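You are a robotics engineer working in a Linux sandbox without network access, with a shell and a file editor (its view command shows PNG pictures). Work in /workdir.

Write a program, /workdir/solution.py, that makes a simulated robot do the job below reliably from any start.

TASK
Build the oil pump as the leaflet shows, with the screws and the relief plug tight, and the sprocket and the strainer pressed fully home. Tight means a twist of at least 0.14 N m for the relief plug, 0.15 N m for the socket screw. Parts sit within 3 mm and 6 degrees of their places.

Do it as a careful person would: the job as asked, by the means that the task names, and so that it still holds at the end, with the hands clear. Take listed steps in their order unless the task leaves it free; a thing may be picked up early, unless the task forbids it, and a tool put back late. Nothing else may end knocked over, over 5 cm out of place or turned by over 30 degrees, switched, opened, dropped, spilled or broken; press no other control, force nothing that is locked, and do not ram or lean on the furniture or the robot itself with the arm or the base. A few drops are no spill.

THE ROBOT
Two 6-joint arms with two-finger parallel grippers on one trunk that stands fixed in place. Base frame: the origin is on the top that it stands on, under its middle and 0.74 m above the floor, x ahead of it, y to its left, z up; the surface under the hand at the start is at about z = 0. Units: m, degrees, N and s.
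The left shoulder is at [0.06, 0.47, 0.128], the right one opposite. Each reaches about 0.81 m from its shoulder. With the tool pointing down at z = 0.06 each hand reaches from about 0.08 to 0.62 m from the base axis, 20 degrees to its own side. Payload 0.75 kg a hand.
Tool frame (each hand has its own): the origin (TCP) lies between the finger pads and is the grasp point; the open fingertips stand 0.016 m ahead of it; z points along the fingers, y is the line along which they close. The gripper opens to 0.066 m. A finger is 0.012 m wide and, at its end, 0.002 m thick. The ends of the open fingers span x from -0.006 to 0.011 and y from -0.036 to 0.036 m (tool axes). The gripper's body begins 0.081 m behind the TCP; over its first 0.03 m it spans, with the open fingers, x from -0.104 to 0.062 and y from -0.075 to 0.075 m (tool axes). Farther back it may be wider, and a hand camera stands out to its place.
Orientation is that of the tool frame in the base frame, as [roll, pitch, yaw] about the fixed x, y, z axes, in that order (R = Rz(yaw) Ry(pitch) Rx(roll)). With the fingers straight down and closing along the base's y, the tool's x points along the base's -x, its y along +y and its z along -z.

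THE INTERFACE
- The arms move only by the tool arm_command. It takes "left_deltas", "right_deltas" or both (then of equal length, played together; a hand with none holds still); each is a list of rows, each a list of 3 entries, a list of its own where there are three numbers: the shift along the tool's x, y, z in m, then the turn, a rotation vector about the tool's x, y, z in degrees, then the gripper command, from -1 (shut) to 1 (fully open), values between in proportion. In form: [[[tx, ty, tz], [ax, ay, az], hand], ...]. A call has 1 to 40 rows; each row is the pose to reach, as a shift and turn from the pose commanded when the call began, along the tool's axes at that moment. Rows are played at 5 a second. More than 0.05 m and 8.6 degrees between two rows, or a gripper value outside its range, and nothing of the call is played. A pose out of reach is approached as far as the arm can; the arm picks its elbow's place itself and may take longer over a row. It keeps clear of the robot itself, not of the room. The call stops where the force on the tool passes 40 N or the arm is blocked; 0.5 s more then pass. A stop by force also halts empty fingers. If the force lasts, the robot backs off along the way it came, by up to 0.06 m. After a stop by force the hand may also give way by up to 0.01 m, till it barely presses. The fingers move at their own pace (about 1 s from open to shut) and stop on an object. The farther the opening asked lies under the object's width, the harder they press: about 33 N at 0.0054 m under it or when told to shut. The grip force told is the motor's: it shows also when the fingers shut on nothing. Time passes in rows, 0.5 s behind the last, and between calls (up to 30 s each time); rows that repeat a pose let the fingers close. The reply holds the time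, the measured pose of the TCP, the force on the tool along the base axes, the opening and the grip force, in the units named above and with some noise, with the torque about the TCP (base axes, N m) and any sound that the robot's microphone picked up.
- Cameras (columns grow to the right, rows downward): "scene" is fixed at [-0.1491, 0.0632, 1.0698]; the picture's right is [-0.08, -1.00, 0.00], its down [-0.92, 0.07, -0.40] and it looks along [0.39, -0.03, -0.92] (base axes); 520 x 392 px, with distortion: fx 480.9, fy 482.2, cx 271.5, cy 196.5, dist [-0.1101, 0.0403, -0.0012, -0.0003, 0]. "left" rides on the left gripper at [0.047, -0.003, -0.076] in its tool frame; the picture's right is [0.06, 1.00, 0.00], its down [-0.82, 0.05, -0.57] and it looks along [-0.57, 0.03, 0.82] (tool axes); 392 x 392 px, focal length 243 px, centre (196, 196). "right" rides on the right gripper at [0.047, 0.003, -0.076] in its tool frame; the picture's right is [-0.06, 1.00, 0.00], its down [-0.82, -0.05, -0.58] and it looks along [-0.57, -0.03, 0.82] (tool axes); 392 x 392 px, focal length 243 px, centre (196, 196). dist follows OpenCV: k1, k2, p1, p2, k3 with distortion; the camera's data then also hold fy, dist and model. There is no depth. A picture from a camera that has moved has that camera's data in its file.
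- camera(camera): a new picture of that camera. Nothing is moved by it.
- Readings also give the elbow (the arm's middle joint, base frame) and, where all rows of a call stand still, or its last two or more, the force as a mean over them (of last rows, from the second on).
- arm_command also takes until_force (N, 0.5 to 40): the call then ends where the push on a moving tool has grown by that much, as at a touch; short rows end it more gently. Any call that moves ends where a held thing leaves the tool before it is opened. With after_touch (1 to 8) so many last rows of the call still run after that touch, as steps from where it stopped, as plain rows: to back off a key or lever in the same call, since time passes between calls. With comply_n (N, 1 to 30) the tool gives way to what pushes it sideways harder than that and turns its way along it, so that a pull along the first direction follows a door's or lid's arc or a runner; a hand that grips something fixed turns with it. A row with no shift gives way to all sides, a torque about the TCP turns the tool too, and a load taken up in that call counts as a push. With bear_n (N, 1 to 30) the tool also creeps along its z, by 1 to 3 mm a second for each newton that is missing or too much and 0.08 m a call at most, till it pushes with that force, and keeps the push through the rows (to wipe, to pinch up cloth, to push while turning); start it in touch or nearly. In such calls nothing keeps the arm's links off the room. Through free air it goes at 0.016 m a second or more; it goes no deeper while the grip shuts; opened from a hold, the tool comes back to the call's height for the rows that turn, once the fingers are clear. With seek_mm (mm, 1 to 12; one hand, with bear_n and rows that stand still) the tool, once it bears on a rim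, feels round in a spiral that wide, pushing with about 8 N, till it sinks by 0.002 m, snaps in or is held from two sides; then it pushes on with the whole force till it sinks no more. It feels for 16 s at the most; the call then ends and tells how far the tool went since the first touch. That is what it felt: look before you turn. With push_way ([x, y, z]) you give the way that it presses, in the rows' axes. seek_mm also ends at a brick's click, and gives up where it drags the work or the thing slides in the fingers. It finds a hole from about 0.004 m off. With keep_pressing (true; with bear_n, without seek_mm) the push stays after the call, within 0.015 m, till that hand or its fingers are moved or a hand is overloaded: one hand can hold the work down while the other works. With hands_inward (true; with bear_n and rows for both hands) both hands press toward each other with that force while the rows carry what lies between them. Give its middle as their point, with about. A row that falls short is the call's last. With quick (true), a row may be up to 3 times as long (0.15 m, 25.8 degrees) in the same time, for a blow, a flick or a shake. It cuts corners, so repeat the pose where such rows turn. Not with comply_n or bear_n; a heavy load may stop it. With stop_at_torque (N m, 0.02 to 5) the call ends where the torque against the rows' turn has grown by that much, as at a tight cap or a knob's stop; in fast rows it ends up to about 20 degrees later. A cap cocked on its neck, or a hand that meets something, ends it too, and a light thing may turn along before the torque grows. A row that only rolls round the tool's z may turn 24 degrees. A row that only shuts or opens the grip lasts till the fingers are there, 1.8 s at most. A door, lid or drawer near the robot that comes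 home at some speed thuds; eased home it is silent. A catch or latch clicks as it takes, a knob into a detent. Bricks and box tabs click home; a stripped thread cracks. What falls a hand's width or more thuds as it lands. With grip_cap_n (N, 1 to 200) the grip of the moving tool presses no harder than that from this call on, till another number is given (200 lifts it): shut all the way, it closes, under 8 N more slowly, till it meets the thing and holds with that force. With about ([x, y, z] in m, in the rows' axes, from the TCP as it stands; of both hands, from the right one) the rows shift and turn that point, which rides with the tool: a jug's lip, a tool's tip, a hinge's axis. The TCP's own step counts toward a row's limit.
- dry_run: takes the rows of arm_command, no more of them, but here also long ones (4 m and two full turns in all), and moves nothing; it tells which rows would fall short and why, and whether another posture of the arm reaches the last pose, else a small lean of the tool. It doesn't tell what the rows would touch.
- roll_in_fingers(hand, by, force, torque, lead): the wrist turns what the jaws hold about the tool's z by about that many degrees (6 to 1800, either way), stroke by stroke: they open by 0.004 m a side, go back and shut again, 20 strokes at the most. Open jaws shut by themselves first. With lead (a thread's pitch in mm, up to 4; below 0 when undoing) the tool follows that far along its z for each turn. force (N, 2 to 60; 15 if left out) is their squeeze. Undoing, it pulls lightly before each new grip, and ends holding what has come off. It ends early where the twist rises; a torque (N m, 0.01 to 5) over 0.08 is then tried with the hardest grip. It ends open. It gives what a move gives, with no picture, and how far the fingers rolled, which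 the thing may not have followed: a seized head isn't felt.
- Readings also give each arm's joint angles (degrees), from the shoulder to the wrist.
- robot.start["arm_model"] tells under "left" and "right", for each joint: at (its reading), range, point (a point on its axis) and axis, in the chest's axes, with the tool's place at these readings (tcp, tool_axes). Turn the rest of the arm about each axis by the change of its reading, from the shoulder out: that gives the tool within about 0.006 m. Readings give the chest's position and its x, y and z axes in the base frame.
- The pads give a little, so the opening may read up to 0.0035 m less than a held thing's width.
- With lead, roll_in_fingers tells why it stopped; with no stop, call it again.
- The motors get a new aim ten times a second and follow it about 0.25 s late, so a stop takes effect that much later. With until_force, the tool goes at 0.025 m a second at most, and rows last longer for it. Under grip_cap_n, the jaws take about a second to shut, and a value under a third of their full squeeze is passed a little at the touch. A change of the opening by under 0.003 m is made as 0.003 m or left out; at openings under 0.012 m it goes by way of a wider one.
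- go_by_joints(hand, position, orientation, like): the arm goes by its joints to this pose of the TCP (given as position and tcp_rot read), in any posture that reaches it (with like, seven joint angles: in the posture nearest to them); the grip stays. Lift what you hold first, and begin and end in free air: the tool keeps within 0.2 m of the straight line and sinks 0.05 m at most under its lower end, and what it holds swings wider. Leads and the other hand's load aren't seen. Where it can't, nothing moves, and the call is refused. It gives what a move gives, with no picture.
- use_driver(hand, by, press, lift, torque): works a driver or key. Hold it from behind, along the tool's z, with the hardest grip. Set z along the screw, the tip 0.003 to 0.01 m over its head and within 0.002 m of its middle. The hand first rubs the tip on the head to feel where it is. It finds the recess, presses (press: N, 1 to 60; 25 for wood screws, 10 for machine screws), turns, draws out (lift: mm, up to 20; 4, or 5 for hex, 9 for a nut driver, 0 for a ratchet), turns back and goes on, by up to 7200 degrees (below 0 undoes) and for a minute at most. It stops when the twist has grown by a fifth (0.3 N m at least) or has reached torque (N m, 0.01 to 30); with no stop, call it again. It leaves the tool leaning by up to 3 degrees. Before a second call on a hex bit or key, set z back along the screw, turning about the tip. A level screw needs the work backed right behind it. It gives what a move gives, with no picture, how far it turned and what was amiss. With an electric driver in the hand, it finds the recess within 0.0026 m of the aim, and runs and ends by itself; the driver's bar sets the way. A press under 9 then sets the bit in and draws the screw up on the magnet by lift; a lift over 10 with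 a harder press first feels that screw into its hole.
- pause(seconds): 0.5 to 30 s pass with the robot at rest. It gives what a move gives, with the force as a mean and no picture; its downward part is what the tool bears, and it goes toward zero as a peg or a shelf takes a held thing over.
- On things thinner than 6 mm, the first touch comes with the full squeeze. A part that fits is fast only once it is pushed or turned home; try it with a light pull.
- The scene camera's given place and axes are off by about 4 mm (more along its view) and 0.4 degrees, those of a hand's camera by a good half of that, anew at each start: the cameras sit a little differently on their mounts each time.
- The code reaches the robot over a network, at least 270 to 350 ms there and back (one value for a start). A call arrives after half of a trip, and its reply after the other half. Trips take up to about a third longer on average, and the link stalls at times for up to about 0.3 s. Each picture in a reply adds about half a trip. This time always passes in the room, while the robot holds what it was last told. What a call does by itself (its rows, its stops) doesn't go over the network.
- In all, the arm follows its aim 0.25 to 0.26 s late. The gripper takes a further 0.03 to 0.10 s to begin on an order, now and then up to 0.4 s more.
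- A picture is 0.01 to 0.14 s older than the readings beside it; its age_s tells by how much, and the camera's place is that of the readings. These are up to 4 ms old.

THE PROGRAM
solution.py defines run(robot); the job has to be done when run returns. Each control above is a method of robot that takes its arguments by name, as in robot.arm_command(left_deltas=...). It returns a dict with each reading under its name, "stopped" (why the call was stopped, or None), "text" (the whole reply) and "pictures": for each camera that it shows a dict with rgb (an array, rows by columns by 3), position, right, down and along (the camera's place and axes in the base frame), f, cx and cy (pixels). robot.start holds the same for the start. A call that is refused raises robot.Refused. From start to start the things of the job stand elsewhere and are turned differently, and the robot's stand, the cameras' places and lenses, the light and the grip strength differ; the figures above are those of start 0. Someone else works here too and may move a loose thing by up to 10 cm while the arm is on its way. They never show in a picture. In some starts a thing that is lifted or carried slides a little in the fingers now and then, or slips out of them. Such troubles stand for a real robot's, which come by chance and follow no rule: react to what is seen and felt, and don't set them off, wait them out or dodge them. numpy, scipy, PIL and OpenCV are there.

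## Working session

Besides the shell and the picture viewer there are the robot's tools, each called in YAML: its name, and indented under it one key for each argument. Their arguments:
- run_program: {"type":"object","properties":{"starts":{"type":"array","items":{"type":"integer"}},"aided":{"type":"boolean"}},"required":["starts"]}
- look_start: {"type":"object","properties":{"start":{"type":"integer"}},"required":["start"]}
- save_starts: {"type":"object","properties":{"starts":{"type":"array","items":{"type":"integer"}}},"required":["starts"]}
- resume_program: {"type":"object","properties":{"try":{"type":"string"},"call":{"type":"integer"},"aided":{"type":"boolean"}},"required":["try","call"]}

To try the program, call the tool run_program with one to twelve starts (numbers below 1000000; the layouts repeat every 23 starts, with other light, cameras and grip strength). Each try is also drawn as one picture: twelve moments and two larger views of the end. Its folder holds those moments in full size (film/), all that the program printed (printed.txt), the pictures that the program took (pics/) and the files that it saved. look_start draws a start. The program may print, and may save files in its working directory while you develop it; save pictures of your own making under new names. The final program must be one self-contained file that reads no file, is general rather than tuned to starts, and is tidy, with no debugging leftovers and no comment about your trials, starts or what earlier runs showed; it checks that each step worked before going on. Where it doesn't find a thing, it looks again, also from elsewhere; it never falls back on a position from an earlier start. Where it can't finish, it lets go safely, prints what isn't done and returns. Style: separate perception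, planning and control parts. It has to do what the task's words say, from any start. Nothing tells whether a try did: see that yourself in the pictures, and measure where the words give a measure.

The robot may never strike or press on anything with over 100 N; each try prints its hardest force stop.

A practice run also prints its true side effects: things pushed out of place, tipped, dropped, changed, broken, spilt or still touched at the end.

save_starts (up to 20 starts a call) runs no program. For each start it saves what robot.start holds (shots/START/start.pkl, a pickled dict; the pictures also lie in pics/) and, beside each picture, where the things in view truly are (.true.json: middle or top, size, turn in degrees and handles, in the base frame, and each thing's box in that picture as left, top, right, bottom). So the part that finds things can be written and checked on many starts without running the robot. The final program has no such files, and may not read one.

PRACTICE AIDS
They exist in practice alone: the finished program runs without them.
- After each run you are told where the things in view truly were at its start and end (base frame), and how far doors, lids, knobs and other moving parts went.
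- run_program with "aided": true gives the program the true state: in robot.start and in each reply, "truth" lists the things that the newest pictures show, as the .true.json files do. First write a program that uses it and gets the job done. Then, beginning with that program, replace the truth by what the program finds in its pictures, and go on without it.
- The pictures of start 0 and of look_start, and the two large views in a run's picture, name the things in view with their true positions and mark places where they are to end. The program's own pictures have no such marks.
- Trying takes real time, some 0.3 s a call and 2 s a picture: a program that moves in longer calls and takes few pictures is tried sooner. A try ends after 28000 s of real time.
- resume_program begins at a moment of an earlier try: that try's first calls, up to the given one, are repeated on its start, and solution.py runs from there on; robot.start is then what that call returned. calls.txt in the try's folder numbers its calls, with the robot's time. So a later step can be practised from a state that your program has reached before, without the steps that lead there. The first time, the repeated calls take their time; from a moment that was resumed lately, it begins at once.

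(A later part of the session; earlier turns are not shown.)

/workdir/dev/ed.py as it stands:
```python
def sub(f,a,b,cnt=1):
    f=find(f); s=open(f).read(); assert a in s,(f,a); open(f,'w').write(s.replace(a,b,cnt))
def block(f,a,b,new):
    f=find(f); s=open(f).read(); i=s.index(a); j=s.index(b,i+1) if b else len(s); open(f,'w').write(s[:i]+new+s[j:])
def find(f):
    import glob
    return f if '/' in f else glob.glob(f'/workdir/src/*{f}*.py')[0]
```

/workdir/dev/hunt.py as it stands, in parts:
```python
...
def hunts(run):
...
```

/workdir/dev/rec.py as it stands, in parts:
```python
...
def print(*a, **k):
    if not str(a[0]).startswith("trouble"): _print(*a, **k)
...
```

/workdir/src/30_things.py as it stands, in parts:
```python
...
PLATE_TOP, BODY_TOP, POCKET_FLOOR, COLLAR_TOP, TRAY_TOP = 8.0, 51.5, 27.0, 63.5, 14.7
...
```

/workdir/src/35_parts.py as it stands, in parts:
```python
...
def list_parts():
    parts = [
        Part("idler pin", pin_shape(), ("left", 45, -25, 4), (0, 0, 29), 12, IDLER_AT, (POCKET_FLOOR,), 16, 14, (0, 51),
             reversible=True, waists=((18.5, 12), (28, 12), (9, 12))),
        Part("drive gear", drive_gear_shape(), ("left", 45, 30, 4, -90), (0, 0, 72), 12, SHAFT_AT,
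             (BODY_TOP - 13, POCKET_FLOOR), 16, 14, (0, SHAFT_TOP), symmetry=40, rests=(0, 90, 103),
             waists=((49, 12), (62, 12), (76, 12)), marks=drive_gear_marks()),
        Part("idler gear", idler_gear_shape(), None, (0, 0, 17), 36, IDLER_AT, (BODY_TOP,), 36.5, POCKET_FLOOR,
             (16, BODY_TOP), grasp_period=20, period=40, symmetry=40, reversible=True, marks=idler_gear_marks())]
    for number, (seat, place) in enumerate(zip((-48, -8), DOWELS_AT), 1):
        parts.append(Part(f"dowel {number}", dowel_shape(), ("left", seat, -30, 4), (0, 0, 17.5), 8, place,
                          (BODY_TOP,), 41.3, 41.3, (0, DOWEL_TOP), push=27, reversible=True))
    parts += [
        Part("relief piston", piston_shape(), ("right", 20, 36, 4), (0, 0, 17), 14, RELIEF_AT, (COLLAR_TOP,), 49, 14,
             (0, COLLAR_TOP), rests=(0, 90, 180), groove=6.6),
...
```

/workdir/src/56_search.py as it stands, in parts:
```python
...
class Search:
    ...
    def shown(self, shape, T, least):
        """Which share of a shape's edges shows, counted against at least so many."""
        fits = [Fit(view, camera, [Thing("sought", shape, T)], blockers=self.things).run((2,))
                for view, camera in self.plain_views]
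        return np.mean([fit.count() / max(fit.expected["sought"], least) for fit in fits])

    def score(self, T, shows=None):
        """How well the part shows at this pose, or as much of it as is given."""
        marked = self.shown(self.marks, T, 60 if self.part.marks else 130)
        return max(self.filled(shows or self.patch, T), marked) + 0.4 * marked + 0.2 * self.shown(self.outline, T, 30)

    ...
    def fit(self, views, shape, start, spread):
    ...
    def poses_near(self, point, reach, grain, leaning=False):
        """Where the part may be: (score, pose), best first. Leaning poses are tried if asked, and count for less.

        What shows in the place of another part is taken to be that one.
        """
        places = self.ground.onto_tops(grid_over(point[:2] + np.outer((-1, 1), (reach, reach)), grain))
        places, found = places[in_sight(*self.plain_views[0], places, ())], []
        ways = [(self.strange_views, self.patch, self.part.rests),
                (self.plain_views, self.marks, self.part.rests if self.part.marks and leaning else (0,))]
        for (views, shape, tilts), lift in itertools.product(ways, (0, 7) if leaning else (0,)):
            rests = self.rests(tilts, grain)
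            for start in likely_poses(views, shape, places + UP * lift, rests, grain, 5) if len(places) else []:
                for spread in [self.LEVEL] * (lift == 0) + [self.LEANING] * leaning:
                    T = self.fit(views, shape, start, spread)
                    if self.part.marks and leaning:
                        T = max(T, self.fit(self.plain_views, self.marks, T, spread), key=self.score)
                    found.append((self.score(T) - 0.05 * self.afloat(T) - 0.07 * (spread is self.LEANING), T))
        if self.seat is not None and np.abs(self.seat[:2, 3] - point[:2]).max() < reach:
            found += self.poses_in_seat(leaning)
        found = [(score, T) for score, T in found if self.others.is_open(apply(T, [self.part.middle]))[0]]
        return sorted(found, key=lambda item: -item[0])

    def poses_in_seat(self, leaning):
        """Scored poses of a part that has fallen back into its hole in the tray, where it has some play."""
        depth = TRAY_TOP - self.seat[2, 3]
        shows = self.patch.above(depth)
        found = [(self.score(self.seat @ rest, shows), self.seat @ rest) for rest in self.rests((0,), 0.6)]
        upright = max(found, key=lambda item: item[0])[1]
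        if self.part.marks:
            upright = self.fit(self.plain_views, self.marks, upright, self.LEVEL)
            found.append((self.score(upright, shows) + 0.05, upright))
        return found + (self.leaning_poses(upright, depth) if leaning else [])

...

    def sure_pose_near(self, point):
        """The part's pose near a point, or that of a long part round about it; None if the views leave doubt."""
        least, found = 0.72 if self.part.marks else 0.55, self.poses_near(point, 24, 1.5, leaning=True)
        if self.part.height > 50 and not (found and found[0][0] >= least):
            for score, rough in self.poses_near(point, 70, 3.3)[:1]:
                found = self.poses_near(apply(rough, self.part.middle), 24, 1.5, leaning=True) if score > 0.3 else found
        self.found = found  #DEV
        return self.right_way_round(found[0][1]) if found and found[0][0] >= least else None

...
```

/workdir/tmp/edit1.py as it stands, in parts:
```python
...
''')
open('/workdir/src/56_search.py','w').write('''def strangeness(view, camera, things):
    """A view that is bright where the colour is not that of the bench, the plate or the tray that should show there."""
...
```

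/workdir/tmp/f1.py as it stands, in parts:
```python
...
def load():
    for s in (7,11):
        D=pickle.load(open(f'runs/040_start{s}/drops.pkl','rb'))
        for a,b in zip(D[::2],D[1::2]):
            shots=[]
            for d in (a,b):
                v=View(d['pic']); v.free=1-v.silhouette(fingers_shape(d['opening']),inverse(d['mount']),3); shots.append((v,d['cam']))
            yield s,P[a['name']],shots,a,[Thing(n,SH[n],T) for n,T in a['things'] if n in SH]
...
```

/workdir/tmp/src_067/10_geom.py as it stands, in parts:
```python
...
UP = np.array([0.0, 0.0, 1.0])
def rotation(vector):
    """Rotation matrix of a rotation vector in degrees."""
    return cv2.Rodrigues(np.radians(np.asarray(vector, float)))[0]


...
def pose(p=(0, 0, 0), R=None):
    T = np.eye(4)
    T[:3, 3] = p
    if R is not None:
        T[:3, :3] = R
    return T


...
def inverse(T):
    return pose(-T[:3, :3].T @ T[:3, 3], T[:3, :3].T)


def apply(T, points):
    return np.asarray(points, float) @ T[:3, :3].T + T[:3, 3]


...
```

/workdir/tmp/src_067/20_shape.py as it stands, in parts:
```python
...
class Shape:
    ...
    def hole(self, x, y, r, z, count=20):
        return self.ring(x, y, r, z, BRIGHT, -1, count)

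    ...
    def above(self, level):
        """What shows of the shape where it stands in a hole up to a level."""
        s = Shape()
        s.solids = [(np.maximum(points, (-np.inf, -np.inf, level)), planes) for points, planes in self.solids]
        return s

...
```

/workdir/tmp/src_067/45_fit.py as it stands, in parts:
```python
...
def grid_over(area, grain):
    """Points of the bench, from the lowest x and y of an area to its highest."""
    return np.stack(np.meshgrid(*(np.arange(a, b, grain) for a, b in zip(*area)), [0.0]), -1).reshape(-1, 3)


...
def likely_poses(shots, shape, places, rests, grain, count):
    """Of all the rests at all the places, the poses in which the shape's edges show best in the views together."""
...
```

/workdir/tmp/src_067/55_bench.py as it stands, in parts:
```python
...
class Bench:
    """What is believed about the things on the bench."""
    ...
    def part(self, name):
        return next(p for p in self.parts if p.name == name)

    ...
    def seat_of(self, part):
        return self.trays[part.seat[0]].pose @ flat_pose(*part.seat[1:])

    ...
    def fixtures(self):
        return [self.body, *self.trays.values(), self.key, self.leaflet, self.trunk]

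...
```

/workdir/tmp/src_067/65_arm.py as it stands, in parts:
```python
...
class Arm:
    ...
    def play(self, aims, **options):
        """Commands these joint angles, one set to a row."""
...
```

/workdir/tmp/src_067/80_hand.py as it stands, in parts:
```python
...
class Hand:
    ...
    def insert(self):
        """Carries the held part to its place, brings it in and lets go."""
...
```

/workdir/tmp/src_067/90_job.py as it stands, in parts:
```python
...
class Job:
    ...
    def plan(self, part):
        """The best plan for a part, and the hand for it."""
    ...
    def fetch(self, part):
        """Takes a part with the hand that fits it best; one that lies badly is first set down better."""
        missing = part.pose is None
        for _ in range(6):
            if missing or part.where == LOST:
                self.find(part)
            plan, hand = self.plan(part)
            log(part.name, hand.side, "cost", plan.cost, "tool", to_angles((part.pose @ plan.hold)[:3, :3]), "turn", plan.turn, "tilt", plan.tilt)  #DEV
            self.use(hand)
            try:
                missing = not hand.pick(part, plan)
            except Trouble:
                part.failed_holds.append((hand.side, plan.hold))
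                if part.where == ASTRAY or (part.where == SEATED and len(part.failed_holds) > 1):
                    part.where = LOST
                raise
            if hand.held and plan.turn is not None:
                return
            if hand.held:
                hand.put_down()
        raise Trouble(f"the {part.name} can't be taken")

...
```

```bash
cd /workdir; cp tmp/src_067/30_things.py src/30_things.py; sed -i 's/, marks=drive_gear_marks())/)/' src/35_parts.py; diff tmp/src_067/35_parts.py src/35_parts.py; python - <<'E'
exec(open('/workdir/dev/lib.py').read())
out=[]
for f in sorted(glob.glob('runs/*/hunts.pkl')):
    for k,h in enumerate(pickle.load(open(f,'rb'))):
        if h['name'] in('drive gear','strainer'): continue
        th=dict(h['things'])
        if 'B' not in globals(): B=Bench([(60,470,0),(60,-470,0)])
        for t in B.fixtures(): t.pose=th.get(t.name)
        p=B.part(h['name'])
        if p.seat and np.abs(B.seat_of(p)[:2,3]-apply(h['rough'],p.middle)[:2]).max()<24: out.append(f"{f.split('/')[1]}:{k}")
open('tmp/seat_cases.txt','w').write(' '.join(out)); print(len(out))
E
OMP_NUM_THREADS=1 timeout 500 python tmp/h9.py $(cat tmp/seat_cases.txt) | sort -k2,3
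```

```text
55c55,56
<              (BODY_TOP - 13, POCKET_FLOOR), 16, 14, (0, SHAFT_TOP), symmetry=40, waists=((49, 12), (62, 12), (76, 12))),
---
>              (BODY_TOP - 13, POCKET_FLOOR), 16, 14, (0, SHAFT_TOP), symmetry=40, rests=(0, 90, 103),
>              waists=((49, 12), (62, 12), (76, 12))),
59
052_start47:0 dowel 1 SURE  roughErr 12 score 1.00 err 12.2 tilt 90/90 filled 0.74 marks 0.80 outline 0.75 3s
052_start54:0 dowel 1 SURE  roughErr 0 score 1.12 err 0.5 tilt 90/90 filled 0.81 marks 0.84 outline 0.98 3s
067_start161:60 dowel 1 SURE  roughErr 0 score 1.08 err 0.7 tilt 90/89 filled 0.82 marks 0.69 outline 0.84 3s
042_start0:3 dowel 2 SURE  roughErr 0 score 1.05 err 0.6 tilt 90/91 filled 0.75 marks 0.86 outline 0.95 3s
066_start142:0 idler pin SURE  roughErr 2 score 0.91 err 0.9 tilt 90/90 filled 0.80 marks 0.25 outline 0.23 4s
067_start155:0 idler pin SURE seat roughErr 1 score 1.14 err 1.1 tilt 0/0 filled 0.94 marks 0.69 outline 0.30 4s
067_start156:0 idler pin SURE  roughErr 1 score 0.94 err 0.6 tilt 90/90 filled 0.81 marks 0.33 outline 0.25 4s
067_start158:0 idler pin SURE seat roughErr 1 score 1.12 err 1.2 tilt 0/0 filled 0.92 marks 0.70 outline 0.27 4s
067_start159:0 idler pin SURE  roughErr 1 score 0.84 err 0.8 tilt 90/90 filled 0.74 marks 0.27 outline 0.17 5s
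067_start161:0 idler pin SURE  roughErr 1 score 0.94 err 1.0 tilt 90/90 filled 0.87 marks 0.14 outline 0.15 4s
067_start163:0 idler pin SURE  roughErr 1 score 0.87 err 0.6 tilt 90/90 filled 0.71 marks 0.39 outline 0.30 4s
067_start164:0 idler pin no  roughErr 1 score 0.46 err 9.9 tilt 0/0 filled 0.13 marks 0.45 outline 0.18 4s
067_start164:3 idler pin SURE seat roughErr 1 score 0.97 err 0.9 tilt 0/0 filled 0.81 marks 0.45 outline 0.38 4s
067_start166:0 idler pin no  roughErr 1 score 0.34 err 18.0 tilt 0/90 filled -0.03 marks 0.29 outline 0.31 4s
067_start166:3 idler pin SURE  roughErr 1 score 0.95 err 0.5 tilt 90/90 filled 0.80 marks 0.41 outline 0.23 4s
064_start122:0 relief piston SURE  roughErr 1 score 1.08 err 0.7 tilt 90/90 filled 0.91 marks 0.34 outline 0.52 3s
067_start155:4 relief piston SURE  roughErr 1 score 1.21 err 1.2 tilt 0/0 filled 0.94 marks 0.66 outline 0.69 3s
067_start158:3 relief piston SURE  roughErr 2 score 0.97 err 1.0 tilt 90/58 filled 0.85 marks 0.20 outline 0.40 3s
067_start161:62 relief piston SURE  roughErr 31 score 0.98 err 1.5 tilt 180/0 filled 0.83 marks 0.42 outline 0.33 3s
067_start166:34 relief piston SURE seat roughErr 11 score 1.05 err 1.1 tilt 0/0 filled 0.93 marks 0.53 outline 0.39 3s
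067_start166:7 relief piston no seat roughErr 1 score 0.52 err 1.1 tilt 36/37 filled 0.13 marks 0.70 outline 0.59 3s
067_start166:8 relief piston no seat roughErr 1 score 0.54 err 1.7 tilt 36/37 filled 0.13 marks 0.74 outline 0.69 3s
051_start59:0 relief plug SURE seat roughErr 1 score 1.41 err 1.6 tilt 0/0 filled 0.87 marks 0.80 outline 0.86 19s
052_start47:2 relief plug SURE seat roughErr 12 score 1.40 err 11.9 tilt 0/0 filled 0.86 marks 0.79 outline 0.85 20s
067_start156:12 relief plug SURE seat roughErr 2 score 1.45 err 1.8 tilt 0/0 filled 0.88 marks 0.84 outline 0.91 20s
067_start158:6 relief plug SURE seat roughErr 1 score 1.43 err 1.0 tilt 0/0 filled 0.87 marks 0.83 outline 0.91 19s
067_start162:57 relief plug SURE seat roughErr 1 score 1.44 err 1.4 tilt 0/0 filled 0.88 marks 0.82 outline 0.89 17s
057_start75:0 relief spring SURE seat roughErr 1 score 1.00 err 2.1 tilt 20/0 filled 0.92 marks 0.90 outline 0.38 3s
057_start75:1 relief spring SURE seat roughErr 1 score 0.98 err 1.6 tilt 16/0 filled 0.91 marks 0.83 outline 0.38 3s
057_start75:2 relief spring SURE seat roughErr 1 score 1.00 err 1.4 tilt 14/0 filled 0.91 marks 0.78 outline 0.49 3s
057_start75:3 relief spring SURE seat roughErr 1 score 0.99 err 2.1 tilt 17/0 filled 0.92 marks 0.83 outline 0.36 3s
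064_start132:3 relief spring SURE  roughErr 1 score 1.14 err 1.0 tilt 90/90 filled 0.96 marks 0.78 outline 0.63 3s
064_start132:4 relief spring SURE  roughErr 1 score 1.13 err 0.9 tilt 90/90 filled 0.96 marks 0.63 outline 0.69 3s
067_start155:5 relief spring SURE  roughErr 1 score 1.13 err 1.7 tilt 90/90 filled 0.96 marks 0.50 outline 0.69 3s
067_start159:5 relief spring SURE seat roughErr 1675 score 0.68 err 1675.3 tilt 0/- filled 0.58 marks 0.47 outline 0.27 3s
067_start159:6 relief spring SURE seat roughErr 1675 score 0.68 err 1675.3 tilt 0/- filled 0.60 marks 0.45 outline 0.21 3s
067_start159:7 relief spring SURE seat roughErr 1675 score 0.63 err 1675.3 tilt 0/- filled 0.56 marks 0.39 outline 0.21 3s
067_start161:69 relief spring SURE seat roughErr 75 score 0.72 err 74.7 tilt 0/90 filled 0.65 marks 0.45 outline 0.19 3s
067_start162:56 relief spring SURE seat roughErr 1 score 1.00 err 1.2 tilt 0/0 filled 0.82 marks 0.81 outline 0.59 3s
067_start163:11 relief spring SURE  roughErr 29 score 1.08 err 1.3 tilt 90/90 filled 0.90 marks 0.50 outline 0.74 3s
067_start163:12 relief spring SURE  roughErr 29 score 1.08 err 1.4 tilt 90/90 filled 0.91 marks 0.52 outline 0.69 3s
067_start163:9 relief spring SURE  roughErr 11 score 0.86 err 1.2 tilt 90/90 filled 0.70 marks 0.61 outline 0.62 3s
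067_start164:12 relief spring no  roughErr 1 score 0.46 err 10.2 tilt 0/0 filled 0.31 marks 0.74 outline 0.42 3s
067_start164:13 relief spring SURE seat roughErr 10 score 0.99 err 2.6 tilt 21/0 filled 0.90 marks 0.97 outline 0.40 3s
067_start164:14 relief spring no  roughErr 1 score 0.44 err 10.3 tilt 0/0 filled 0.30 marks 0.69 outline 0.38 3s
067_start164:15 relief spring SURE seat roughErr 21 score 1.04 err 1.1 tilt 0/0 filled 0.86 marks 0.96 outline 0.54 3s
067_start169:1 relief spring no  roughErr 1 score 0.34 err 1.6 tilt 90/68 filled 0.23 marks 0.21 outline 0.45 3s
067_start169:2 relief spring SURE  roughErr 1 score 0.92 err 1.7 tilt 90/68 filled 0.80 marks 0.35 outline 0.48 3s
047_start1:0 screw 1 no seat roughErr 1 score 0.45 err 0.7 tilt 2/0 filled 0.29 marks 0.87 outline 0.67 4s
047_start1:2 screw 1 SURE seat roughErr 11 score 1.04 err 0.4 tilt 3/0 filled 0.88 marks 0.91 outline 0.63 4s
067_start163:13 screw 1 SURE seat roughErr 1 score 1.03 err 0.9 tilt 0/0 filled 0.82 marks 0.75 outline 0.64 4s
052_start54:2 screw 3 SURE  roughErr 1 score 0.97 err 1.1 tilt 81/83 filled 0.82 marks 0.40 outline 0.51 4s
052_start58:0 screw 3 SURE seat roughErr 11 score 0.89 err 0.9 tilt 11/13 filled 0.72 marks 0.94 outline 0.69 4s
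052_start58:10 screw 3 SURE seat roughErr 11 score 0.90 err 1.0 tilt 12/13 filled 0.73 marks 0.92 outline 0.72 4s
052_start58:2 screw 3 SURE seat roughErr 12 score 0.91 err 0.9 tilt 11/13 filled 0.73 marks 0.92 outline 0.76 4s
052_start58:3 screw 3 SURE seat roughErr 12 score 0.89 err 0.8 tilt 11/13 filled 0.71 marks 0.94 outline 0.69 4s
052_start58:5 screw 3 SURE seat roughErr 14 score 0.89 err 0.9 tilt 11/13 filled 0.70 marks 0.93 outline 0.76 4s
052_start58:7 screw 3 SURE seat roughErr 12 score 0.90 err 0.9 tilt 11/13 filled 0.73 marks 0.93 outline 0.69 4s
052_start58:9 screw 3 SURE seat roughErr 11 score 0.90 err 1.1 tilt 12/13 filled 0.72 marks 0.94 outline 0.72 4s
```

```bash
cd /workdir; python - <<'E'
import sys; sys.path.insert(0,'dev')
from ed import *
s=open('src/56_search.py').read()
a=s.index('    def poses_in_seat'); b=s.index('    def sure_pose_near')
s=s[:a]+'''    def score_in_seat(self, T):
        """As score, for a part in its hole: the few marks of a plain part count in full, less what an empty hole gives."""
        shows = self.patch.above(TRAY_TOP - self.seat[2, 3])
        return self.score(T, shows) if self.part.marks else self.score(T, shows, 20) - 0.38

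    def poses_in_seat(self, leaning):
        """Scored poses of a part that has fallen back into its hole in the tray, where it has some play."""
        found = [(self.score_in_seat(self.seat @ rest), self.seat @ rest) for rest in self.rests((0,), 0.6)]
        best, upright = max(found, key=lambda item: item[0])
        if self.part.marks:
            upright = self.fit(self.plain_views, self.marks, upright, self.LEVEL)
            found.append((best := self.score_in_seat(upright) + 0.05, upright))
        leaners = [(self.score_in_seat(T) - 0.07, T) for T in self.leaning_poses(upright)] if leaning else []
        return found + [(score, T) for score, T in leaners if score > best + 0.12]

    def leaning_poses(self, upright):
        """The likeliest poses of a part that leans in its hole."""
        pivot = pose(UP * (TRAY_TOP - self.seat[2, 3]) / 2)
        leans = np.degrees(grid_over([(-20, -20), (21, 21)], 2.5) / (self.part.height - pivot[2, 3]))
        rests = [pose(R=upright[:3, :3]) @ pivot @ pose(R=rotation(lean)) @ inverse(pivot)
                 for lean in leans if np.linalg.norm(lean) < 42]
        for views, shape in ((self.strange_views, self.patch), (self.plain_views, self.marks)):
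            for start in likely_poses(views, shape, upright[:3, 3] + np.outer((0, 2, 4), UP), rests, 1.5, 3):
                yield from (start, self.fit(views, shape, start, self.LEANING))

'''+s[b:]
open('src/56_search.py','w').write(s)
sub('src/56_search.py','''    def score(self, T, shows=None):
        """How well the part shows at this pose, or as much of it as is given."""
        marked = self.shown(self.marks, T, 60 if self.part.marks else 130)
''','''    def score(self, T, shows=None, fewest_marks=130):
        """How well the part shows at this pose, or as much of it as is given."""
        marked = self.shown(self.marks, T, 60 if self.part.marks else fewest_marks)
''')
E
OMP_NUM_THREADS=1 timeout 550 python tmp/h9.py $(cat tmp/seat_cases.txt) 042_start1:0 067_start158:1 067_start169:0 052_start55:0 067_start164:24 067_start166:37| sort -k2,3 | cut -d' ' -f1-5,7-
```

```text
052_start47:0 dowel 1 SURE  12 score 1.00 err 12.2 tilt 90/90 filled 0.74 marks 0.80 outline 0.75 3s
052_start54:0 dowel 1 SURE  0 score 1.12 err 0.5 tilt 90/90 filled 0.81 marks 0.84 outline 0.98 3s
067_start161:60 dowel 1 SURE  0 score 1.08 err 0.7 tilt 90/89 filled 0.82 marks 0.69 outline 0.84 3s
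042_start0:3 dowel 2 SURE  0 score 1.05 err 0.6 tilt 90/91 filled 0.75 marks 0.86 outline 0.95 3s
042_start1:0 drive gear SURE seat 2 score 0.92 err 2.0 tilt 1/0 filled 0.65 marks 0.91 outline 0.48 10s
052_start55:0 drive gear SURE  1 score 1.40 err 1.3 tilt 0/0 filled 0.51 marks 0.94 outline 0.41 8s
067_start158:1 drive gear SURE seat 1 score 0.80 err 1.1 tilt 0/0 filled 0.64 marks 0.91 outline 0.43 10s
067_start169:0 drive gear SURE seat 1 score 0.85 err 1.0 tilt 0/0 filled 0.62 marks 0.82 outline 0.43 10s
066_start142:0 idler pin SURE  2 score 0.91 err 0.9 tilt 90/90 filled 0.80 marks 0.25 outline 0.23 4s
067_start155:0 idler pin SURE  1 score 1.00 err 10.2 tilt 0/0 filled 0.80 marks 0.59 outline 0.22 4s
067_start156:0 idler pin SURE  1 score 0.94 err 0.6 tilt 90/90 filled 0.81 marks 0.33 outline 0.25 4s
067_start158:0 idler pin SURE  1 score 1.02 err 9.9 tilt 0/0 filled 0.80 marks 0.61 outline 0.29 4s
067_start159:0 idler pin SURE  1 score 0.84 err 0.8 tilt 90/90 filled 0.74 marks 0.27 outline 0.17 4s
067_start161:0 idler pin SURE  1 score 0.94 err 1.0 tilt 90/90 filled 0.87 marks 0.14 outline 0.15 4s
067_start163:0 idler pin SURE  1 score 0.87 err 0.6 tilt 90/90 filled 0.71 marks 0.39 outline 0.30 4s
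067_start164:0 idler pin no  1 score 0.46 err 9.9 tilt 0/0 filled 0.13 marks 0.45 outline 0.18 4s
067_start164:3 idler pin SURE  1 score 0.88 err 9.9 tilt 0/0 filled 0.70 marks 0.49 outline 0.27 4s
067_start166:0 idler pin no  1 score 0.34 err 18.0 tilt 0/90 filled -0.03 marks 0.29 outline 0.31 4s
067_start166:3 idler pin SURE  1 score 0.95 err 0.5 tilt 90/90 filled 0.80 marks 0.41 outline 0.23 4s
064_start122:0 relief piston SURE  1 score 1.08 err 0.7 tilt 90/90 filled 0.91 marks 0.34 outline 0.52 3s
067_start155:4 relief piston SURE  1 score 1.21 err 1.2 tilt 0/0 filled 0.94 marks 0.66 outline 0.69 3s
067_start158:3 relief piston SURE  2 score 0.97 err 1.0 tilt 90/58 filled 0.85 marks 0.20 outline 0.40 3s
067_start161:62 relief piston SURE  31 score 0.98 err 1.5 tilt 180/0 filled 0.83 marks 0.42 outline 0.33 3s
067_start166:34 relief piston SURE  11 score 0.89 err 10.7 tilt 180/0 filled 0.79 marks 0.23 outline 0.24 3s
067_start166:7 relief piston SURE seat 1 score 0.66 err 1.7 tilt 36/37 filled 0.12 marks 0.71 outline 0.58 3s
067_start166:8 relief piston SURE seat 1 score 0.73 err 1.9 tilt 35/37 filled 0.12 marks 0.75 outline 0.64 3s
051_start59:0 relief plug SURE seat 1 score 1.41 err 1.6 tilt 0/0 filled 0.87 marks 0.80 outline 0.86 19s
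052_start47:2 relief plug SURE seat 12 score 1.40 err 11.9 tilt 0/0 filled 0.86 marks 0.79 outline 0.85 19s
067_start156:12 relief plug SURE seat 2 score 1.45 err 1.8 tilt 0/0 filled 0.88 marks 0.84 outline 0.91 18s
067_start158:6 relief plug SURE seat 1 score 1.43 err 1.0 tilt 0/0 filled 0.87 marks 0.83 outline 0.91 18s
067_start162:57 relief plug SURE seat 1 score 1.44 err 1.4 tilt 0/0 filled 0.88 marks 0.82 outline 0.89 19s
057_start75:0 relief spring SURE  1 score 0.95 err 10.4 tilt 0/0 filled 0.80 marks 0.71 outline 0.39 3s
057_start75:1 relief spring SURE  1 score 0.96 err 10.4 tilt 0/0 filled 0.82 marks 0.69 outline 0.38 3s
057_start75:2 relief spring SURE seat 1 score 1.01 err 2.2 tilt 9/0 filled 0.84 marks 0.97 outline 0.48 3s
057_start75:3 relief spring SURE  1 score 0.95 err 10.4 tilt 0/0 filled 0.80 marks 0.71 outline 0.47 3s
064_start132:3 relief spring SURE  1 score 1.14 err 1.0 tilt 90/90 filled 0.96 marks 0.78 outline 0.63 3s
064_start132:4 relief spring SURE  1 score 1.13 err 0.9 tilt 90/90 filled 0.96 marks 0.63 outline 0.69 3s
067_start155:5 relief spring SURE  1 score 1.13 err 1.7 tilt 90/90 filled 0.96 marks 0.50 outline 0.69 3s
067_start159:5 relief spring SURE  1675 score 0.62 err 1669.4 tilt 0/- filled 0.46 marks 0.59 outline 0.53 3s
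067_start159:6 relief spring SURE seat 1675 score 0.70 err 1679.2 tilt 15/- filled 0.61 marks 0.78 outline 0.26 3s
067_start159:7 relief spring SURE  1675 score 0.61 err 1669.5 tilt 0/- filled 0.45 marks 0.66 outline 0.51 3s
067_start161:69 relief spring SURE  75 score 0.68 err 77.7 tilt 0/90 filled 0.53 marks 0.63 outline 0.50 3s
067_start162:56 relief spring SURE seat 1 score 1.01 err 1.9 tilt 8/0 filled 0.88 marks 0.97 outline 0.51 3s
067_start163:11 relief spring SURE  29 score 1.08 err 1.3 tilt 90/90 filled 0.90 marks 0.50 outline 0.74 3s
067_start163:12 relief spring SURE  29 score 1.08 err 1.4 tilt 90/90 filled 0.91 marks 0.52 outline 0.69 3s
067_start163:9 relief spring SURE  11 score 0.86 err 1.2 tilt 90/90 filled 0.70 marks 0.61 outline 0.62 3s
067_start164:12 relief spring SURE seat 1 score 0.88 err 2.4 tilt 21/0 filled 0.27 marks 0.89 outline 0.40 3s
067_start164:13 relief spring SURE seat 10 score 0.99 err 2.6 tilt 21/0 filled 0.90 marks 0.97 outline 0.40 3s
067_start164:14 relief spring SURE seat 1 score 0.77 err 2.3 tilt 17/0 filled 0.26 marks 0.81 outline 0.39 3s
067_start164:15 relief spring SURE seat 21 score 1.07 err 1.1 tilt 0/0 filled 0.86 marks 0.96 outline 0.54 3s
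067_start169:1 relief spring SURE  1 score 0.93 err 1.3 tilt 57/68 filled 0.29 marks 0.89 outline 0.66 3s
067_start169:2 relief spring SURE  1 score 0.98 err 1.3 tilt 59/68 filled 0.91 marks 0.93 outline 0.61 3s
047_start1:0 screw 1 SURE seat 1 score 0.90 err 0.7 tilt 2/0 filled 0.29 marks 0.87 outline 0.67 4s
047_start1:2 screw 1 SURE seat 11 score 0.95 err 0.3 tilt 4/0 filled 0.88 marks 0.91 outline 0.63 4s
067_start163:13 screw 1 SURE seat 1 score 0.87 err 0.9 tilt 0/0 filled 0.82 marks 0.75 outline 0.64 4s
052_start54:2 screw 3 SURE  1 score 0.97 err 1.1 tilt 81/83 filled 0.82 marks 0.40 outline 0.51 4s
052_start58:0 screw 3 SURE seat 11 score 1.01 err 0.9 tilt 11/13 filled 0.72 marks 0.94 outline 0.69 4s
052_start58:10 screw 3 SURE seat 11 score 0.99 err 1.0 tilt 12/13 filled 0.72 marks 0.93 outline 0.73 4s
052_start58:2 screw 3 SURE seat 12 score 1.00 err 0.9 tilt 11/13 filled 0.72 marks 0.93 outline 0.74 4s
052_start58:3 screw 3 SURE seat 12 score 1.00 err 0.8 tilt 11/13 filled 0.71 marks 0.94 outline 0.69 4s
052_start58:5 screw 3 SURE seat 14 score 1.00 err 0.9 tilt 11/13 filled 0.70 marks 0.93 outline 0.76 4s
052_start58:7 screw 3 SURE seat 12 score 0.99 err 0.9 tilt 11/13 filled 0.72 marks 0.93 outline 0.70 4s
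052_start58:9 screw 3 SURE seat 11 score 1.00 err 1.1 tilt 12/13 filled 0.72 marks 0.94 outline 0.72 4s
067_start164:24 strainer SURE seat roughErr score 1.18 err 1.4 tilt 10/10 filled 0.64 marks 0.80 outline 0.67 20s
067_start166:37 strainer SURE seat roughErr score 1.07 err 1.4 tilt 8/8 filled 0.69 marks 0.69 outline 0.94 19s
```

```bash
cd /workdir; python - <<'E'
import sys; sys.path.insert(0,'dev')
from ed import *
s=open('src/56_search.py').read()
a=s.index('    def score_in_seat'); b=s.index('    def leaning_poses')
s=s[:a]+'''    def poses_in_seat(self, leaning):
        """Scored poses of a part that has fallen back into its hole in the tray, where it has some play."""
        shows = self.patch.above(TRAY_TOP - self.seat[2, 3])
        found = [(self.score(self.seat @ rest, shows), self.seat @ rest) for rest in self.rests((0,), 0.6)]
        best, upright = max(found, key=lambda item: item[0])
        if self.part.marks:
            upright = self.fit(self.plain_views, self.marks, upright, self.LEVEL)
            found.append((self.score(upright, shows) + 0.05, upright))
        leaners = [(self.score(T, shows), T) for T in self.leaning_poses(upright)] if leaning else []
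        return found + [(score - 0.03, T) for score, T in leaners if score > best + 0.17]

'''+s[b:]
open('src/56_search.py','w').write(s)
sub('src/56_search.py','''    def score(self, T, shows=None, fewest_marks=130):
        """How well the part shows at this pose, or as much of it as is given."""
        marked = self.shown(self.marks, T, 60 if self.part.marks else fewest_marks)
''','''    def score(self, T, shows=None):
        """How well the part shows at this pose, or as much of it as is given."""
        marked = self.shown(self.marks, T, 60 if self.part.marks else 130)
''')
sub('src/90_job.py','''                part.failed_holds.append((hand.side, plan.hold))
''','''                part.failed_holds.append((hand.side, plan.hold))
                if part.sweep and hand.arm.opening < 2:
                    part.sweep.dead_ends.append(apply(part.pose, part.middle))
''')
E
OMP_NUM_THREADS=1 timeout 550 python tmp/h9.py $(cat tmp/seat_cases.txt) 042_start1:0 067_start158:1 067_start169:0 052_start55:0 | sort -k2,3 | grep -E "seat| no " | cut -d' ' -f1-5,7-13
```

```text
042_start1:0 drive gear SURE seat 2 score 1.34 err 2.0 tilt 1/0
067_start158:1 drive gear SURE seat 1 score 1.32 err 1.1 tilt 0/0
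067_start169:0 drive gear SURE seat 1 score 1.23 err 1.0 tilt 0/0
067_start155:0 idler pin SURE seat 1 score 1.14 err 1.1 tilt 0/0
067_start158:0 idler pin SURE seat 1 score 1.12 err 1.2 tilt 0/0
067_start164:0 idler pin no  1 score 0.46 err 9.9 tilt 0/0
067_start164:3 idler pin SURE seat 1 score 0.97 err 0.9 tilt 0/0
067_start166:0 idler pin no  1 score 0.34 err 18.0 tilt 0/90
067_start166:34 relief piston SURE seat 11 score 1.05 err 1.1 tilt 0/0
067_start166:7 relief piston SURE seat 1 score 0.56 err 1.1 tilt 36/37
067_start166:8 relief piston SURE seat 1 score 0.58 err 1.7 tilt 36/37
051_start59:0 relief plug SURE seat 1 score 1.41 err 1.6 tilt 0/0
052_start47:2 relief plug SURE seat 12 score 1.40 err 11.9 tilt 0/0
067_start156:12 relief plug SURE seat 2 score 1.45 err 1.8 tilt 0/0
067_start158:6 relief plug SURE seat 1 score 1.43 err 1.0 tilt 0/0
067_start162:57 relief plug SURE seat 1 score 1.44 err 1.4 tilt 0/0
057_start75:0 relief spring SURE seat 1 score 0.96 err 1.3 tilt 0/0
057_start75:2 relief spring SURE seat 1 score 0.95 err 1.3 tilt 0/0
057_start75:3 relief spring SURE seat 1 score 0.97 err 1.3 tilt 0/0
067_start159:5 relief spring SURE seat 1675 score 0.68 err 1675.3 tilt 0/-
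067_start159:6 relief spring SURE seat 1675 score 0.68 err 1675.3 tilt 0/-
067_start159:7 relief spring SURE seat 1675 score 0.63 err 1675.3 tilt 0/-
067_start161:69 relief spring SURE seat 75 score 0.72 err 74.7 tilt 0/90
067_start162:56 relief spring SURE seat 1 score 1.00 err 1.2 tilt 0/0
067_start164:12 relief spring no  1 score 0.46 err 10.2 tilt 0/0
067_start164:14 relief spring no  1 score 0.44 err 10.3 tilt 0/0
067_start164:15 relief spring SURE seat 21 score 1.04 err 1.1 tilt 0/0
067_start169:1 relief spring no  1 score 0.34 err 1.6 tilt 90/68
047_start1:0 screw 1 no seat 1 score 0.40 err 1.0 tilt 0/0
047_start1:2 screw 1 SURE seat 11 score 1.03 err 1.0 tilt 0/0
067_start163:13 screw 1 SURE seat 1 score 1.03 err 0.9 tilt 0/0
052_start58:0 screw 3 SURE seat 11 score 0.93 err 0.9 tilt 11/13
052_start58:10 screw 3 SURE seat 11 score 0.94 err 1.0 tilt 12/13
052_start58:2 screw 3 SURE seat 12 score 0.95 err 0.9 tilt 11/13
052_start58:3 screw 3 SURE seat 12 score 0.93 err 0.8 tilt 11/13
052_start58:5 screw 3 SURE seat 14 score 0.93 err 0.9 tilt 11/13
052_start58:7 screw 3 SURE seat 12 score 0.94 err 0.9 tilt 11/13
052_start58:9 screw 3 SURE seat 11 score 0.94 err 1.1 tilt 12/13
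```

```bash
cd /workdir; cat src/58_planner.py
```

```text
# ---------------------------------------------------------------------------------------------------------
# Planning: grasps and routes that keep clear of everything
# ---------------------------------------------------------------------------------------------------------

SPARE_OPENING = 14.0


@dataclass
class Plan:
    """How to hold a part, and either its turn against the body as it is fitted or its tilt as it is set down."""

    cost: float
    hold: np.ndarray = None
    width: float = 0.0
    spare: float = SPARE_OPENING
    turn: float = None
    tilt: float = 0.0

    def __lt__(self, other):
        return self.cost < other.cost


class Planner:
    """Chooses how one arm holds things and which way it goes."""

    PITCHES = (0, -14, 14, -24, 24, -33, 33)

    def __init__(self, arm, bench):
        self.arm, self.bench = arm, bench

    def room(self, *without):
        return Room([t for t in self.bench.obstacles() if t not in without] + [self.bench.room_of_trunk])

    def beside_shoulder(self, radius, bearing, height):
        """An upright pose at a bearing from the shoulder, counted outward from straight ahead."""
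        shoulder = self.arm.chain.points[1]
        bearing *= np.sign(shoulder[1])
        return pose(shoulder * (1, 1, 0) + radius * heading(bearing) + UP * height, pointing_down(bearing))

    def outward_to(self, point):
        return (point - self.arm.chain.points[1]) * (1, 1, 0)

    def away_from_trunk(self, point):
        """The level way from the mast or from the arm's foot, whichever is nearer."""
        return unit(min(point * (1, 1, 0), self.outward_to(point), key=np.linalg.norm))

    def bearing_of(self, point):
        outward = self.outward_to(point)
        return np.degrees(np.arctan2(outward[1], outward[0]))

    def joints_at(self, tool):
        """Joint readings for a true pose."""
        joints = self.arm.chain.reach(tool, ease=0)
        joints = None if joints is None else self.arm.calibration.joints_for(tool, joints)
        if joints is None or not self.arm.chain.allows(joints, 1):
            raise NoWay(f"the {self.arm.side} arm can't reach")
        return joints

    def cost(self, room, tool, points, rise=50.0, margin=1.5):
        """How awkward it is to come down to this pose from so high over it; infinite if it can't be done."""
        joints = self.arm.chain.reach(tool)
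        if joints is None or abs(joints[5]) > 160 or self.arm.chain.reach(shifted(tool, UP * rise)) is None:
            return np.inf
        gaps = room.gaps(apply(tool, points), margin + 0.1 * (16 - points[:, 2]).clip(0, 110))
        if tool[2, 2] > -0.93:
            gaps = np.r_[gaps, room.gaps(self.arm.chain.forearm(joints), np.full(5, 50.0)) - 0.45]
        if gaps.min() < 0.3:
            return np.inf
        stretch, bent = max(0, 55 - joints[2]) / 25, max(0, 45 - joints[4]) / 15
        return 4 * np.sum(np.maximum(0, 1.6 - gaps) ** 2) + stretch ** 2 + bent ** 2 + (joints[5] / 200) ** 4

    def best(self, room, tools, opening, rise=50.0):
        """The cost and the index of the least awkward of these poses."""
        points = gripper_points(opening)
        costs = [self.cost(room, tool, points, rise) for tool in tools]
        return min(costs), int(np.argmin(costs))

    def distrust(self, part, hold):
        """A cost for holds like those that have failed with this arm."""
        return sum(3.0 for side, failed in part.failed_holds
                   if side == self.arm.side and np.linalg.norm(difference(hold, failed)[3:]) < 20)

    @staticmethod
    def holds(point, pitch, period=0):
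        """Poses of the tool all round a part's axis, leaning from it by the pitch, with the fingertips at a point."""
        axes = [pointing_down(yaw, pitch) for yaw in np.arange(90, 450, period or 15)]
        return [pose(point - R @ FINGERTIP, R) for R in axes]

    def fitting(self, part):
        """The best plan for taking an upright part straight to its place."""
        room, bench, plans = self.room(part), self.bench, [Plan(np.inf)]
        fitting, height = bench.fitting_turn(part), max(part.let_go, BODY_TOP + 2 - part.hold[2])
        points = gripper_points(part.width + SPARE_OPENING)
        for pitch in self.PITCHES:
            leaning = (abs(pitch) / 14) ** 2 * (4 if part.push else 1) + (pitch > 0)
            if leaning > min(plans).cost:
                break
            holds = self.holds(part.hold, pitch, part.grasp_period)
            picks = np.array([self.cost(room, part.pose @ hold, points) + self.distrust(part, hold) for hold in holds])
            allowed = (k for k in np.argsort(picks)
                       if np.isfinite(picks[k]) and self.arm.admits(part.pose @ holds[k], part.width + SPARE_OPENING))
            for index in itertools.islice(allowed, 2 if part.period else 1):
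                turns = fitting + np.arange(0, 360, part.period or 15)
                tools = [bench.place_of(part, height, turn) @ holds[index] for turn in turns]
                cost, best = self.best(room, tools, part.width + 6, part.mouths[0] + 25 - height)
                cost += self.unsteadiness(shifted(tools[best], UP * (part.mouths[0] - height)))
                plans.append(Plan(leaning + picks[index] + cost, holds[index], part.width, turn=turns[best]))
        return min(plans)

    def unsteadiness(self, tool):
        """A cost for a nearly straight elbow, with which the arm can't be moved finely."""
        joints = self.arm.chain.reach(tool, ease=0)
        return np.inf if joints is None else (max(0, 43 - joints[2]) / 4) ** 2

    def kinds_of_hold(self, part):
        """Sets of holds with their width and cost, one for each lean against the part's axis.

        An upright part may also be held off its middle, away from the arm's foot, and one that lies by its ends.
        """
        if tilt_of(part.pose) < 30:
            aside = part.hold + 0.14 * part.width * unit(self.outward_to(part.pose[:3, 3])) @ part.pose[:3, :3]
            period = part.grasp_period if part.grasp_period > 30 else 10
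            return ([(self.holds(part.hold, pitch, part.grasp_period), part.width, 0) for pitch in self.PITCHES + (-45, 45)]
                    + [(self.holds(aside, pitch, period), 0.93 * part.width, 10) for pitch in (-33, -45)])
        kinds = [(self.holds(UP * height, pitch), width, 5 * rank)
                 for rank, (height, width) in enumerate(part.waists) for pitch in range(-169, 181, 13)]
        if part.height < 50:
            kinds.append(([hold @ flat_pose(0, 0, 0, turn) for hold in self.holds(part.middle, 90) for turn in (90, -90)],
                          part.height, 0))
        return [([hold @ pose(UP * depth) for hold in holds for depth in (5, 3, 1)], *rest) for holds, *rest in kinds]

    def picks(self, part):
        """The best plan of each kind for taking a part as it lies; the fingertips may graze what it lies on."""
        room, level = self.room(part), 0.4 if tilt_of(part.pose) < 30 else 0.2
        cramped = np.linalg.norm(self.outward_to(part.pose[:3, 3])) < 160
        for holds, width, least in self.kinds_of_hold(part):
            plans = [Plan(np.inf)]
            for spare, risk in ((SPARE_OPENING, least), (6, least + 3)):
                points = gripper_points(width + spare)
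                for hold in holds if cramped or min(plans).cost > risk + 3 else ():
                    tool = shifted(part.pose @ hold, UP * 1.5)
                    if tool[2, 2] < -0.55 and abs(tool[2, 1]) < level:
                        shallow = 0.2 * (apply(tool, FINGERTIP) - apply(part.pose, apply(hold, FINGERTIP) * UP))[2] + 1
                        cost = risk + 2 * (1 + tool[2, 2]) + min(max(shallow, 0), 1.5) + self.distrust(part, hold)
                        plans.append(Plan(cost + self.cost(room, tool, points, margin=0.6), hold, width, spare))
            allowed = (plan for plan in sorted(plans)[:8]
                       if np.isfinite(plan.cost) and self.arm.admits(part.pose @ plan.hold, width + plan.spare))
            yield from itertools.islice(allowed, 1)

    def rescue(self, part):
        """The best plan for setting a part down on a free spot: upright if that can be done, else so that it can next."""
        picks, tilt, plans = sorted(self.picks(part)), tilt_of(part.pose), [Plan(np.inf)]
        settled = tilt < 30 or np.abs(np.array(part.rests) - tilt).min() < 3
        goals = [(0, 0.0), (180, 0.0)][:1 + part.reversible] if settled else []
        for goal, detour in goals + [way for way in zip(part.rests[1:], (12.0, 30.0)) if 60 < way[0] < 180]:
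            for pick in picks:
                if pick.cost + detour < min(plans).cost:
                    cost = self.free_spot(part, inverse(pick.hold), pick.width, goal)[0]
                    plans.append(replace(pick, cost=pick.cost + detour + cost, tilt=goal))
        return min(plans)

    def free_spots(self, room, radius):
        """Points of the bench within easy reach with so much room round them."""
        ring = np.c_[np.vstack([arc(0, 0, r, count=24) for r in (0, radius / 2, radius)]), np.full(72, 2.5)]
        spots = [self.beside_shoulder(*place, 0)[:3, 3] for place in itertools.product((230, 290, 350), range(-105, 1, 15))]
        return [spot_at for spot_at in spots if room.gaps(spot_at + ring, np.ones(72)).min() > 1]

    def free_spot(self, part, grasp, width, tilt):
        """The cost and the tool's pose for setting a held part down on the bench, at a tilt, clear of everything.

        Where the fingers would meet the bench first, the part may be left to settle by the last few mm.
        """
        room, options, points = self.room(part), [(np.inf, None)], gripper_points(width + SPARE_OPENING)
        across = grasp[int(abs(grasp[1, 2]) < 0.7)]
        spin = flat_pose(0, 0, 0, 90 - np.degrees(np.arctan2(across[1], across[0])))
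        rests = [resting(part.shape, lean, turn) @ spin for lean in {tilt, -tilt % 360} for turn in range(0, 360, 30)]
        rests = [rest for rest in rests if (rest @ inverse(grasp))[2, 2] < -0.55]
        rightings = [inverse(spin) @ hold for hold in self.holds(UP * part.waists[0][0], 52)[6::12] if tilt % 180]
        if not rests:
            return options[0]
        falls = [np.clip(1.5 - apply(rest @ inverse(grasp), points)[:, 2].min(), 2, 7) for rest in rests]
        for spot_at in self.free_spots(room, 35 + np.abs(apply(rests[0], part.shape.corners())[:, :2]).max()):
            away = np.linalg.norm(spot_at - self.bench.body.pose[:3, 3]) / 150
            for rest, fall in zip(rests, falls):
                raised = shifted(rest, spot_at + fall * UP)
                cost = away + 2 * (fall - 2) + self.cost(room, raised @ inverse(grasp), points, margin=0.6)
                if rightings and np.isfinite(cost):
                    cost += min(40, *(self.cost(room, raised @ hold, points, margin=0.6) for hold in rightings))
                options.append((cost, shifted(rest, spot_at) @ inverse(grasp)))
        return min(options, key=lambda option: option[0])

    def lowered(self, tool, load):
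        """The pose straight under this one in which a load, given in the tool's frame, comes to rest."""
        points = apply(tool, load)
        return shifted(tool, -UP * (points - self.room().onto_tops(points * (1, 1, 0)))[:, 2].min())

    def upright_over(self, point, opening, *without):
        """The least awkward pose with the fingertips straight down at a point."""
        tools = [pose(point + FINGERTIP, pointing_down(yaw)) for yaw in range(0, 360, 15)]
        return tools[self.best(self.room(*without), tools, opening)[1]]

    def stroke(self, part, point, opening):
        """The upright pose from which the wrist can turn farthest round a part, and how far that is."""
        chain, room, points = self.arm.chain, self.room(part), gripper_points(opening)
        uprights = (pose(point + FINGERTIP, pointing_down(yaw)) for yaw in (0, 120))
        middle = next((T for T in uprights if chain.reach(T) is not None), None)
        if middle is None:
            raise Trouble(f"the {self.arm.side} arm can't reach the {part.name}")
        angles = np.arange(-165, 166, 5) - chain.reach(middle) @ chain.clockwise
        tools = [middle @ flat_pose(0, 0, 0, angle) for angle in angles]
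        margins = 0.8 + 0.0003 * (16 - points[:, 2]).clip(0, 130) ** 2
        free = [room.gaps(apply(tool, points), margins).min() > 1 for tool in tools]
        log("    stroke", "".join(".#"[not f] for f in free))  #DEV
        runs = [list(run) for is_free, run in itertools.groupby(range(len(free)), free.__getitem__) if is_free]
        longest = max(runs, key=len, default=[0])
        return tools[longest[0]], angles[longest[-1]] - angles[longest[0]]

    def views(self, point, mount, distance, yaw):
        """Poses from which the camera shows a point from this distance, facing about the given way; the best first."""
        room, points, options = self.room(), gripper_points(Arm.FULL_OPENING), []
        turns = (0, 20, -20, 40, -40, 65, -65, 90, -90, 120, -120, 150, -150)
        for turn, pitch in itertools.product(turns, (0, 12, -12, 24, -24, -36)):
            axes = pointing_down(yaw + turn, pitch)
            camera = pose(R=axes) @ mount
            tool = pose(point - unit(camera[:3, :3] @ (0, -0.15, 1)) * distance - camera[:3, 3], axes)
            options.append((self.cost(room, tool, points, 10, 25) + (turn / 40) ** 2 + (pitch / 20) ** 2, tool))
        options.sort(key=lambda option: option[0])
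        return (tool for cost, tool in options[:8] if np.isfinite(cost) and self.arm.admits(tool, Arm.FULL_OPENING))

    def column(self, tool, joints):
        """Heights and joint readings straight up from a true pose, as far as the arm reaches."""
        column = [(tool[2, 3], joints)]
        for height in np.arange(tool[2, 3] + 22, 300, 22):
            joints = self.arm.calibration.joints_for(shifted(tool, UP * (height - tool[2, 3])), joints)
            if joints is None or joints[2] < 28 or not self.arm.chain.allows(joints):
                break
            column.append((height, joints))
        return column

    def drawn_in(self, joints, radius, level):
        """The joint readings with the tool no farther out from the shoulder than the radius, and at least so high."""
        chain = self.arm.chain
        tool = chain.place(joints)[0]
        outward = self.outward_to(tool[:3, 3])
        shift = unit(outward) * min(0, radius - np.linalg.norm(outward)) + UP * max(0, level - tool[2, 3])
        near = chain.solve(shifted(tool, shift), joints)
        return joints if near is None or not chain.allows(near) else near

    def route(self, goal, load):
        """Legs of joint readings to a true pose: up, across and down, with the points of a load in the tool's frame."""
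        arm, room, last, options = self.arm, self.room(), self.joints_at(goal), []
        points = np.vstack([gripper_points(arm.FULL_OPENING)[::3], load])
        columns = self.column(arm.tool(), arm.joints), self.column(goal, last)
        for level, radius in itertools.product((0, 110, 150, 190, 230, 280), (None, 400, 300)):
            rising, sinking = ([q for k, (z, q) in enumerate(column) if k == 0 or z < level + 11] for column in columns)
            across = [self.drawn_in(q[-1], radius, level) for q in (rising, sinking) if radius] + sinking[-1:]
            options.append((self.least_gap(room, rising[-1:] + across, points), [rising[1:], across, sinking[-2::-1]]))
            if options[-1][0] >= 1:
                break
        if max(gap for gap, _ in options) < 0.7:
            gap, across = self.detour(room, np.array(rising[-1:] + across), points)
            options.append((gap, [rising[1:], across, sinking[-2::-1]]))
        gap, legs = max(options, key=lambda option: option[0])
        log("    route", len(options), round(gap, 2))  #DEV
        if gap < 0.3:
            raise NoWay(f"the {arm.side} arm finds no free way")
        return [leg for leg in legs if leg]

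    def detour(self, room, path, points):
        """Shifts the inner stations of a way by trial till it keeps clear; gives its least gap and its stations."""
        chain, chance, gap = self.arm.chain, np.random.default_rng(0), self.least_gap(room, path, points)
        for _ in range(300):
            trial = path.copy()
            trial[1:-1] += chance.normal(size=trial[1:-1].shape) * (9, 5, 8, 6, 6, 35)
            if gap < 1 and all(chain.is_easy(q) and q[2] > 28 and chain.place(q)[0][2, 2] < -0.8 for q in trial[1:-1]):
                gap, path = max((gap, path), (self.least_gap(room, trial, points), trial), key=lambda way: way[0])
        return gap, list(path[1:])

    def least_gap(self, room, path, points):
        """The least gap on a way through the joints, in multiples of what is wanted."""
        least, chain = np.inf, self.arm.chain
        margins = np.r_[np.where(points[:, 2] > -60, 16.0, 22.0), [55.0] * 5]
        for here, there in zip(path, path[1:]):
            for joints in np.linspace(here, there, int(np.abs((there - here) * (1, 1, 1, 0.4, 0.5, 0.3)).max() / 2.5) + 2):
                gripper = apply(self.arm.calibration.predict(joints)[0], points)
                least = min(least, room.gaps(np.vstack([gripper, chain.forearm(joints)]), margins, 20).min())
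        return least
```

```bash
cd /workdir; python - <<'E'
import sys; sys.path.insert(0,'dev')
from ed import *
sub('src/56_search.py','''            found += self.poses_in_seat(leaning)
''','''            found = [(score, T) for score, T in found if not self.stands_over_seat(T)] + self.poses_in_seat(leaning)
''')
sub('src/56_search.py','''    def poses_in_seat(self, leaning):
''','''    def stands_over_seat(self, T):
        """Whether the part would drop into its hole from this pose."""
        ends = apply(T, np.outer((0, self.part.height), UP))
        return np.linalg.norm((ends - self.seat[:3, 3])[:, :2], axis=1).max() < 3

    def poses_in_seat(self, leaning):
''')
sub('src/58_planner.py','''            away = np.linalg.norm(spot_at - self.bench.body.pose[:3, 3]) / 150
''','''            awkward = np.linalg.norm(spot_at - self.bench.body.pose[:3, 3]) / 150 + max(0, 10 - np.linalg.norm(spot_at) / 20)
''')
sub('src/58_planner.py','cost = away + 2','cost = awkward + 2')
E
OMP_NUM_THREADS=1 timeout 300 python tmp/h9.py 057_start75:1 067_start164:13 067_start164:12 067_start164:0 067_start155:4 067_start166:36 067_start162:2 067_start162:3 | cut -d' ' -f1-5,7-13; dev/build.sh; python dev/lint.py; awk 'length>126' solution.py; cat dev/off.py | head -40
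```

```text
057_start75:1 relief spring SURE seat 1 score 0.94 err 1.3 tilt 0/0
067_start164:13 relief spring SURE seat 10 score 0.98 err 1.1 tilt 0/0
067_start164:12 relief spring no seat 1 score 0.36 err 1.1 tilt 0/0
067_start164:0 idler pin no seat 1 score 0.37 err 0.9 tilt 0/0
067_start155:4 relief piston SURE  1 score 1.21 err 1.2 tilt 0/0
067_start162:2 drive gear SURE  4 score 0.59 err 2.3 tilt 103/104
067_start162:3 drive gear SURE  38 score 0.56 err 3.0 tilt 103/104
067_start166:36 strainer SURE seat roughErr score 1.24 err 1.2 tilt 10/10 filled
2663 solution.py
attributes never read set()
globals used once []
survey ok after 5 calls [249.  98.]
"""Offline job from a checkpoint, with dry_run always agreeing."""
exec(open('/workdir/dev/lib.py').read())
class _U(pickle.Unpickler):
    def find_class(s,m,n): return globals()[n] if n in globals() and isinstance(globals()[n],type) and not m.startswith('numpy') else super().find_class(m,n)
def offline(path):
    job=_U(open(path,'rb')).load()[0]; fresh={p.name:p for p in list_parts()}
    for p in job.bench.parts: p.__dict__.update({k:v for k,v in fresh[p.name].__dict__.items() if k not in ('pose','information','where','failed_holds')})
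    sh=[h.arm.chain.points[1] for h in job.hands]; nb=Bench(sh); job.bench.trunk,job.bench.room_of_trunk=nb.trunk,nb.room_of_trunk
    return job
Arm.admits=lambda s,tool,opening: np.linalg.norm(((tool[:3,3]-s.chain.points[1])*(1,1,0)))>135
```

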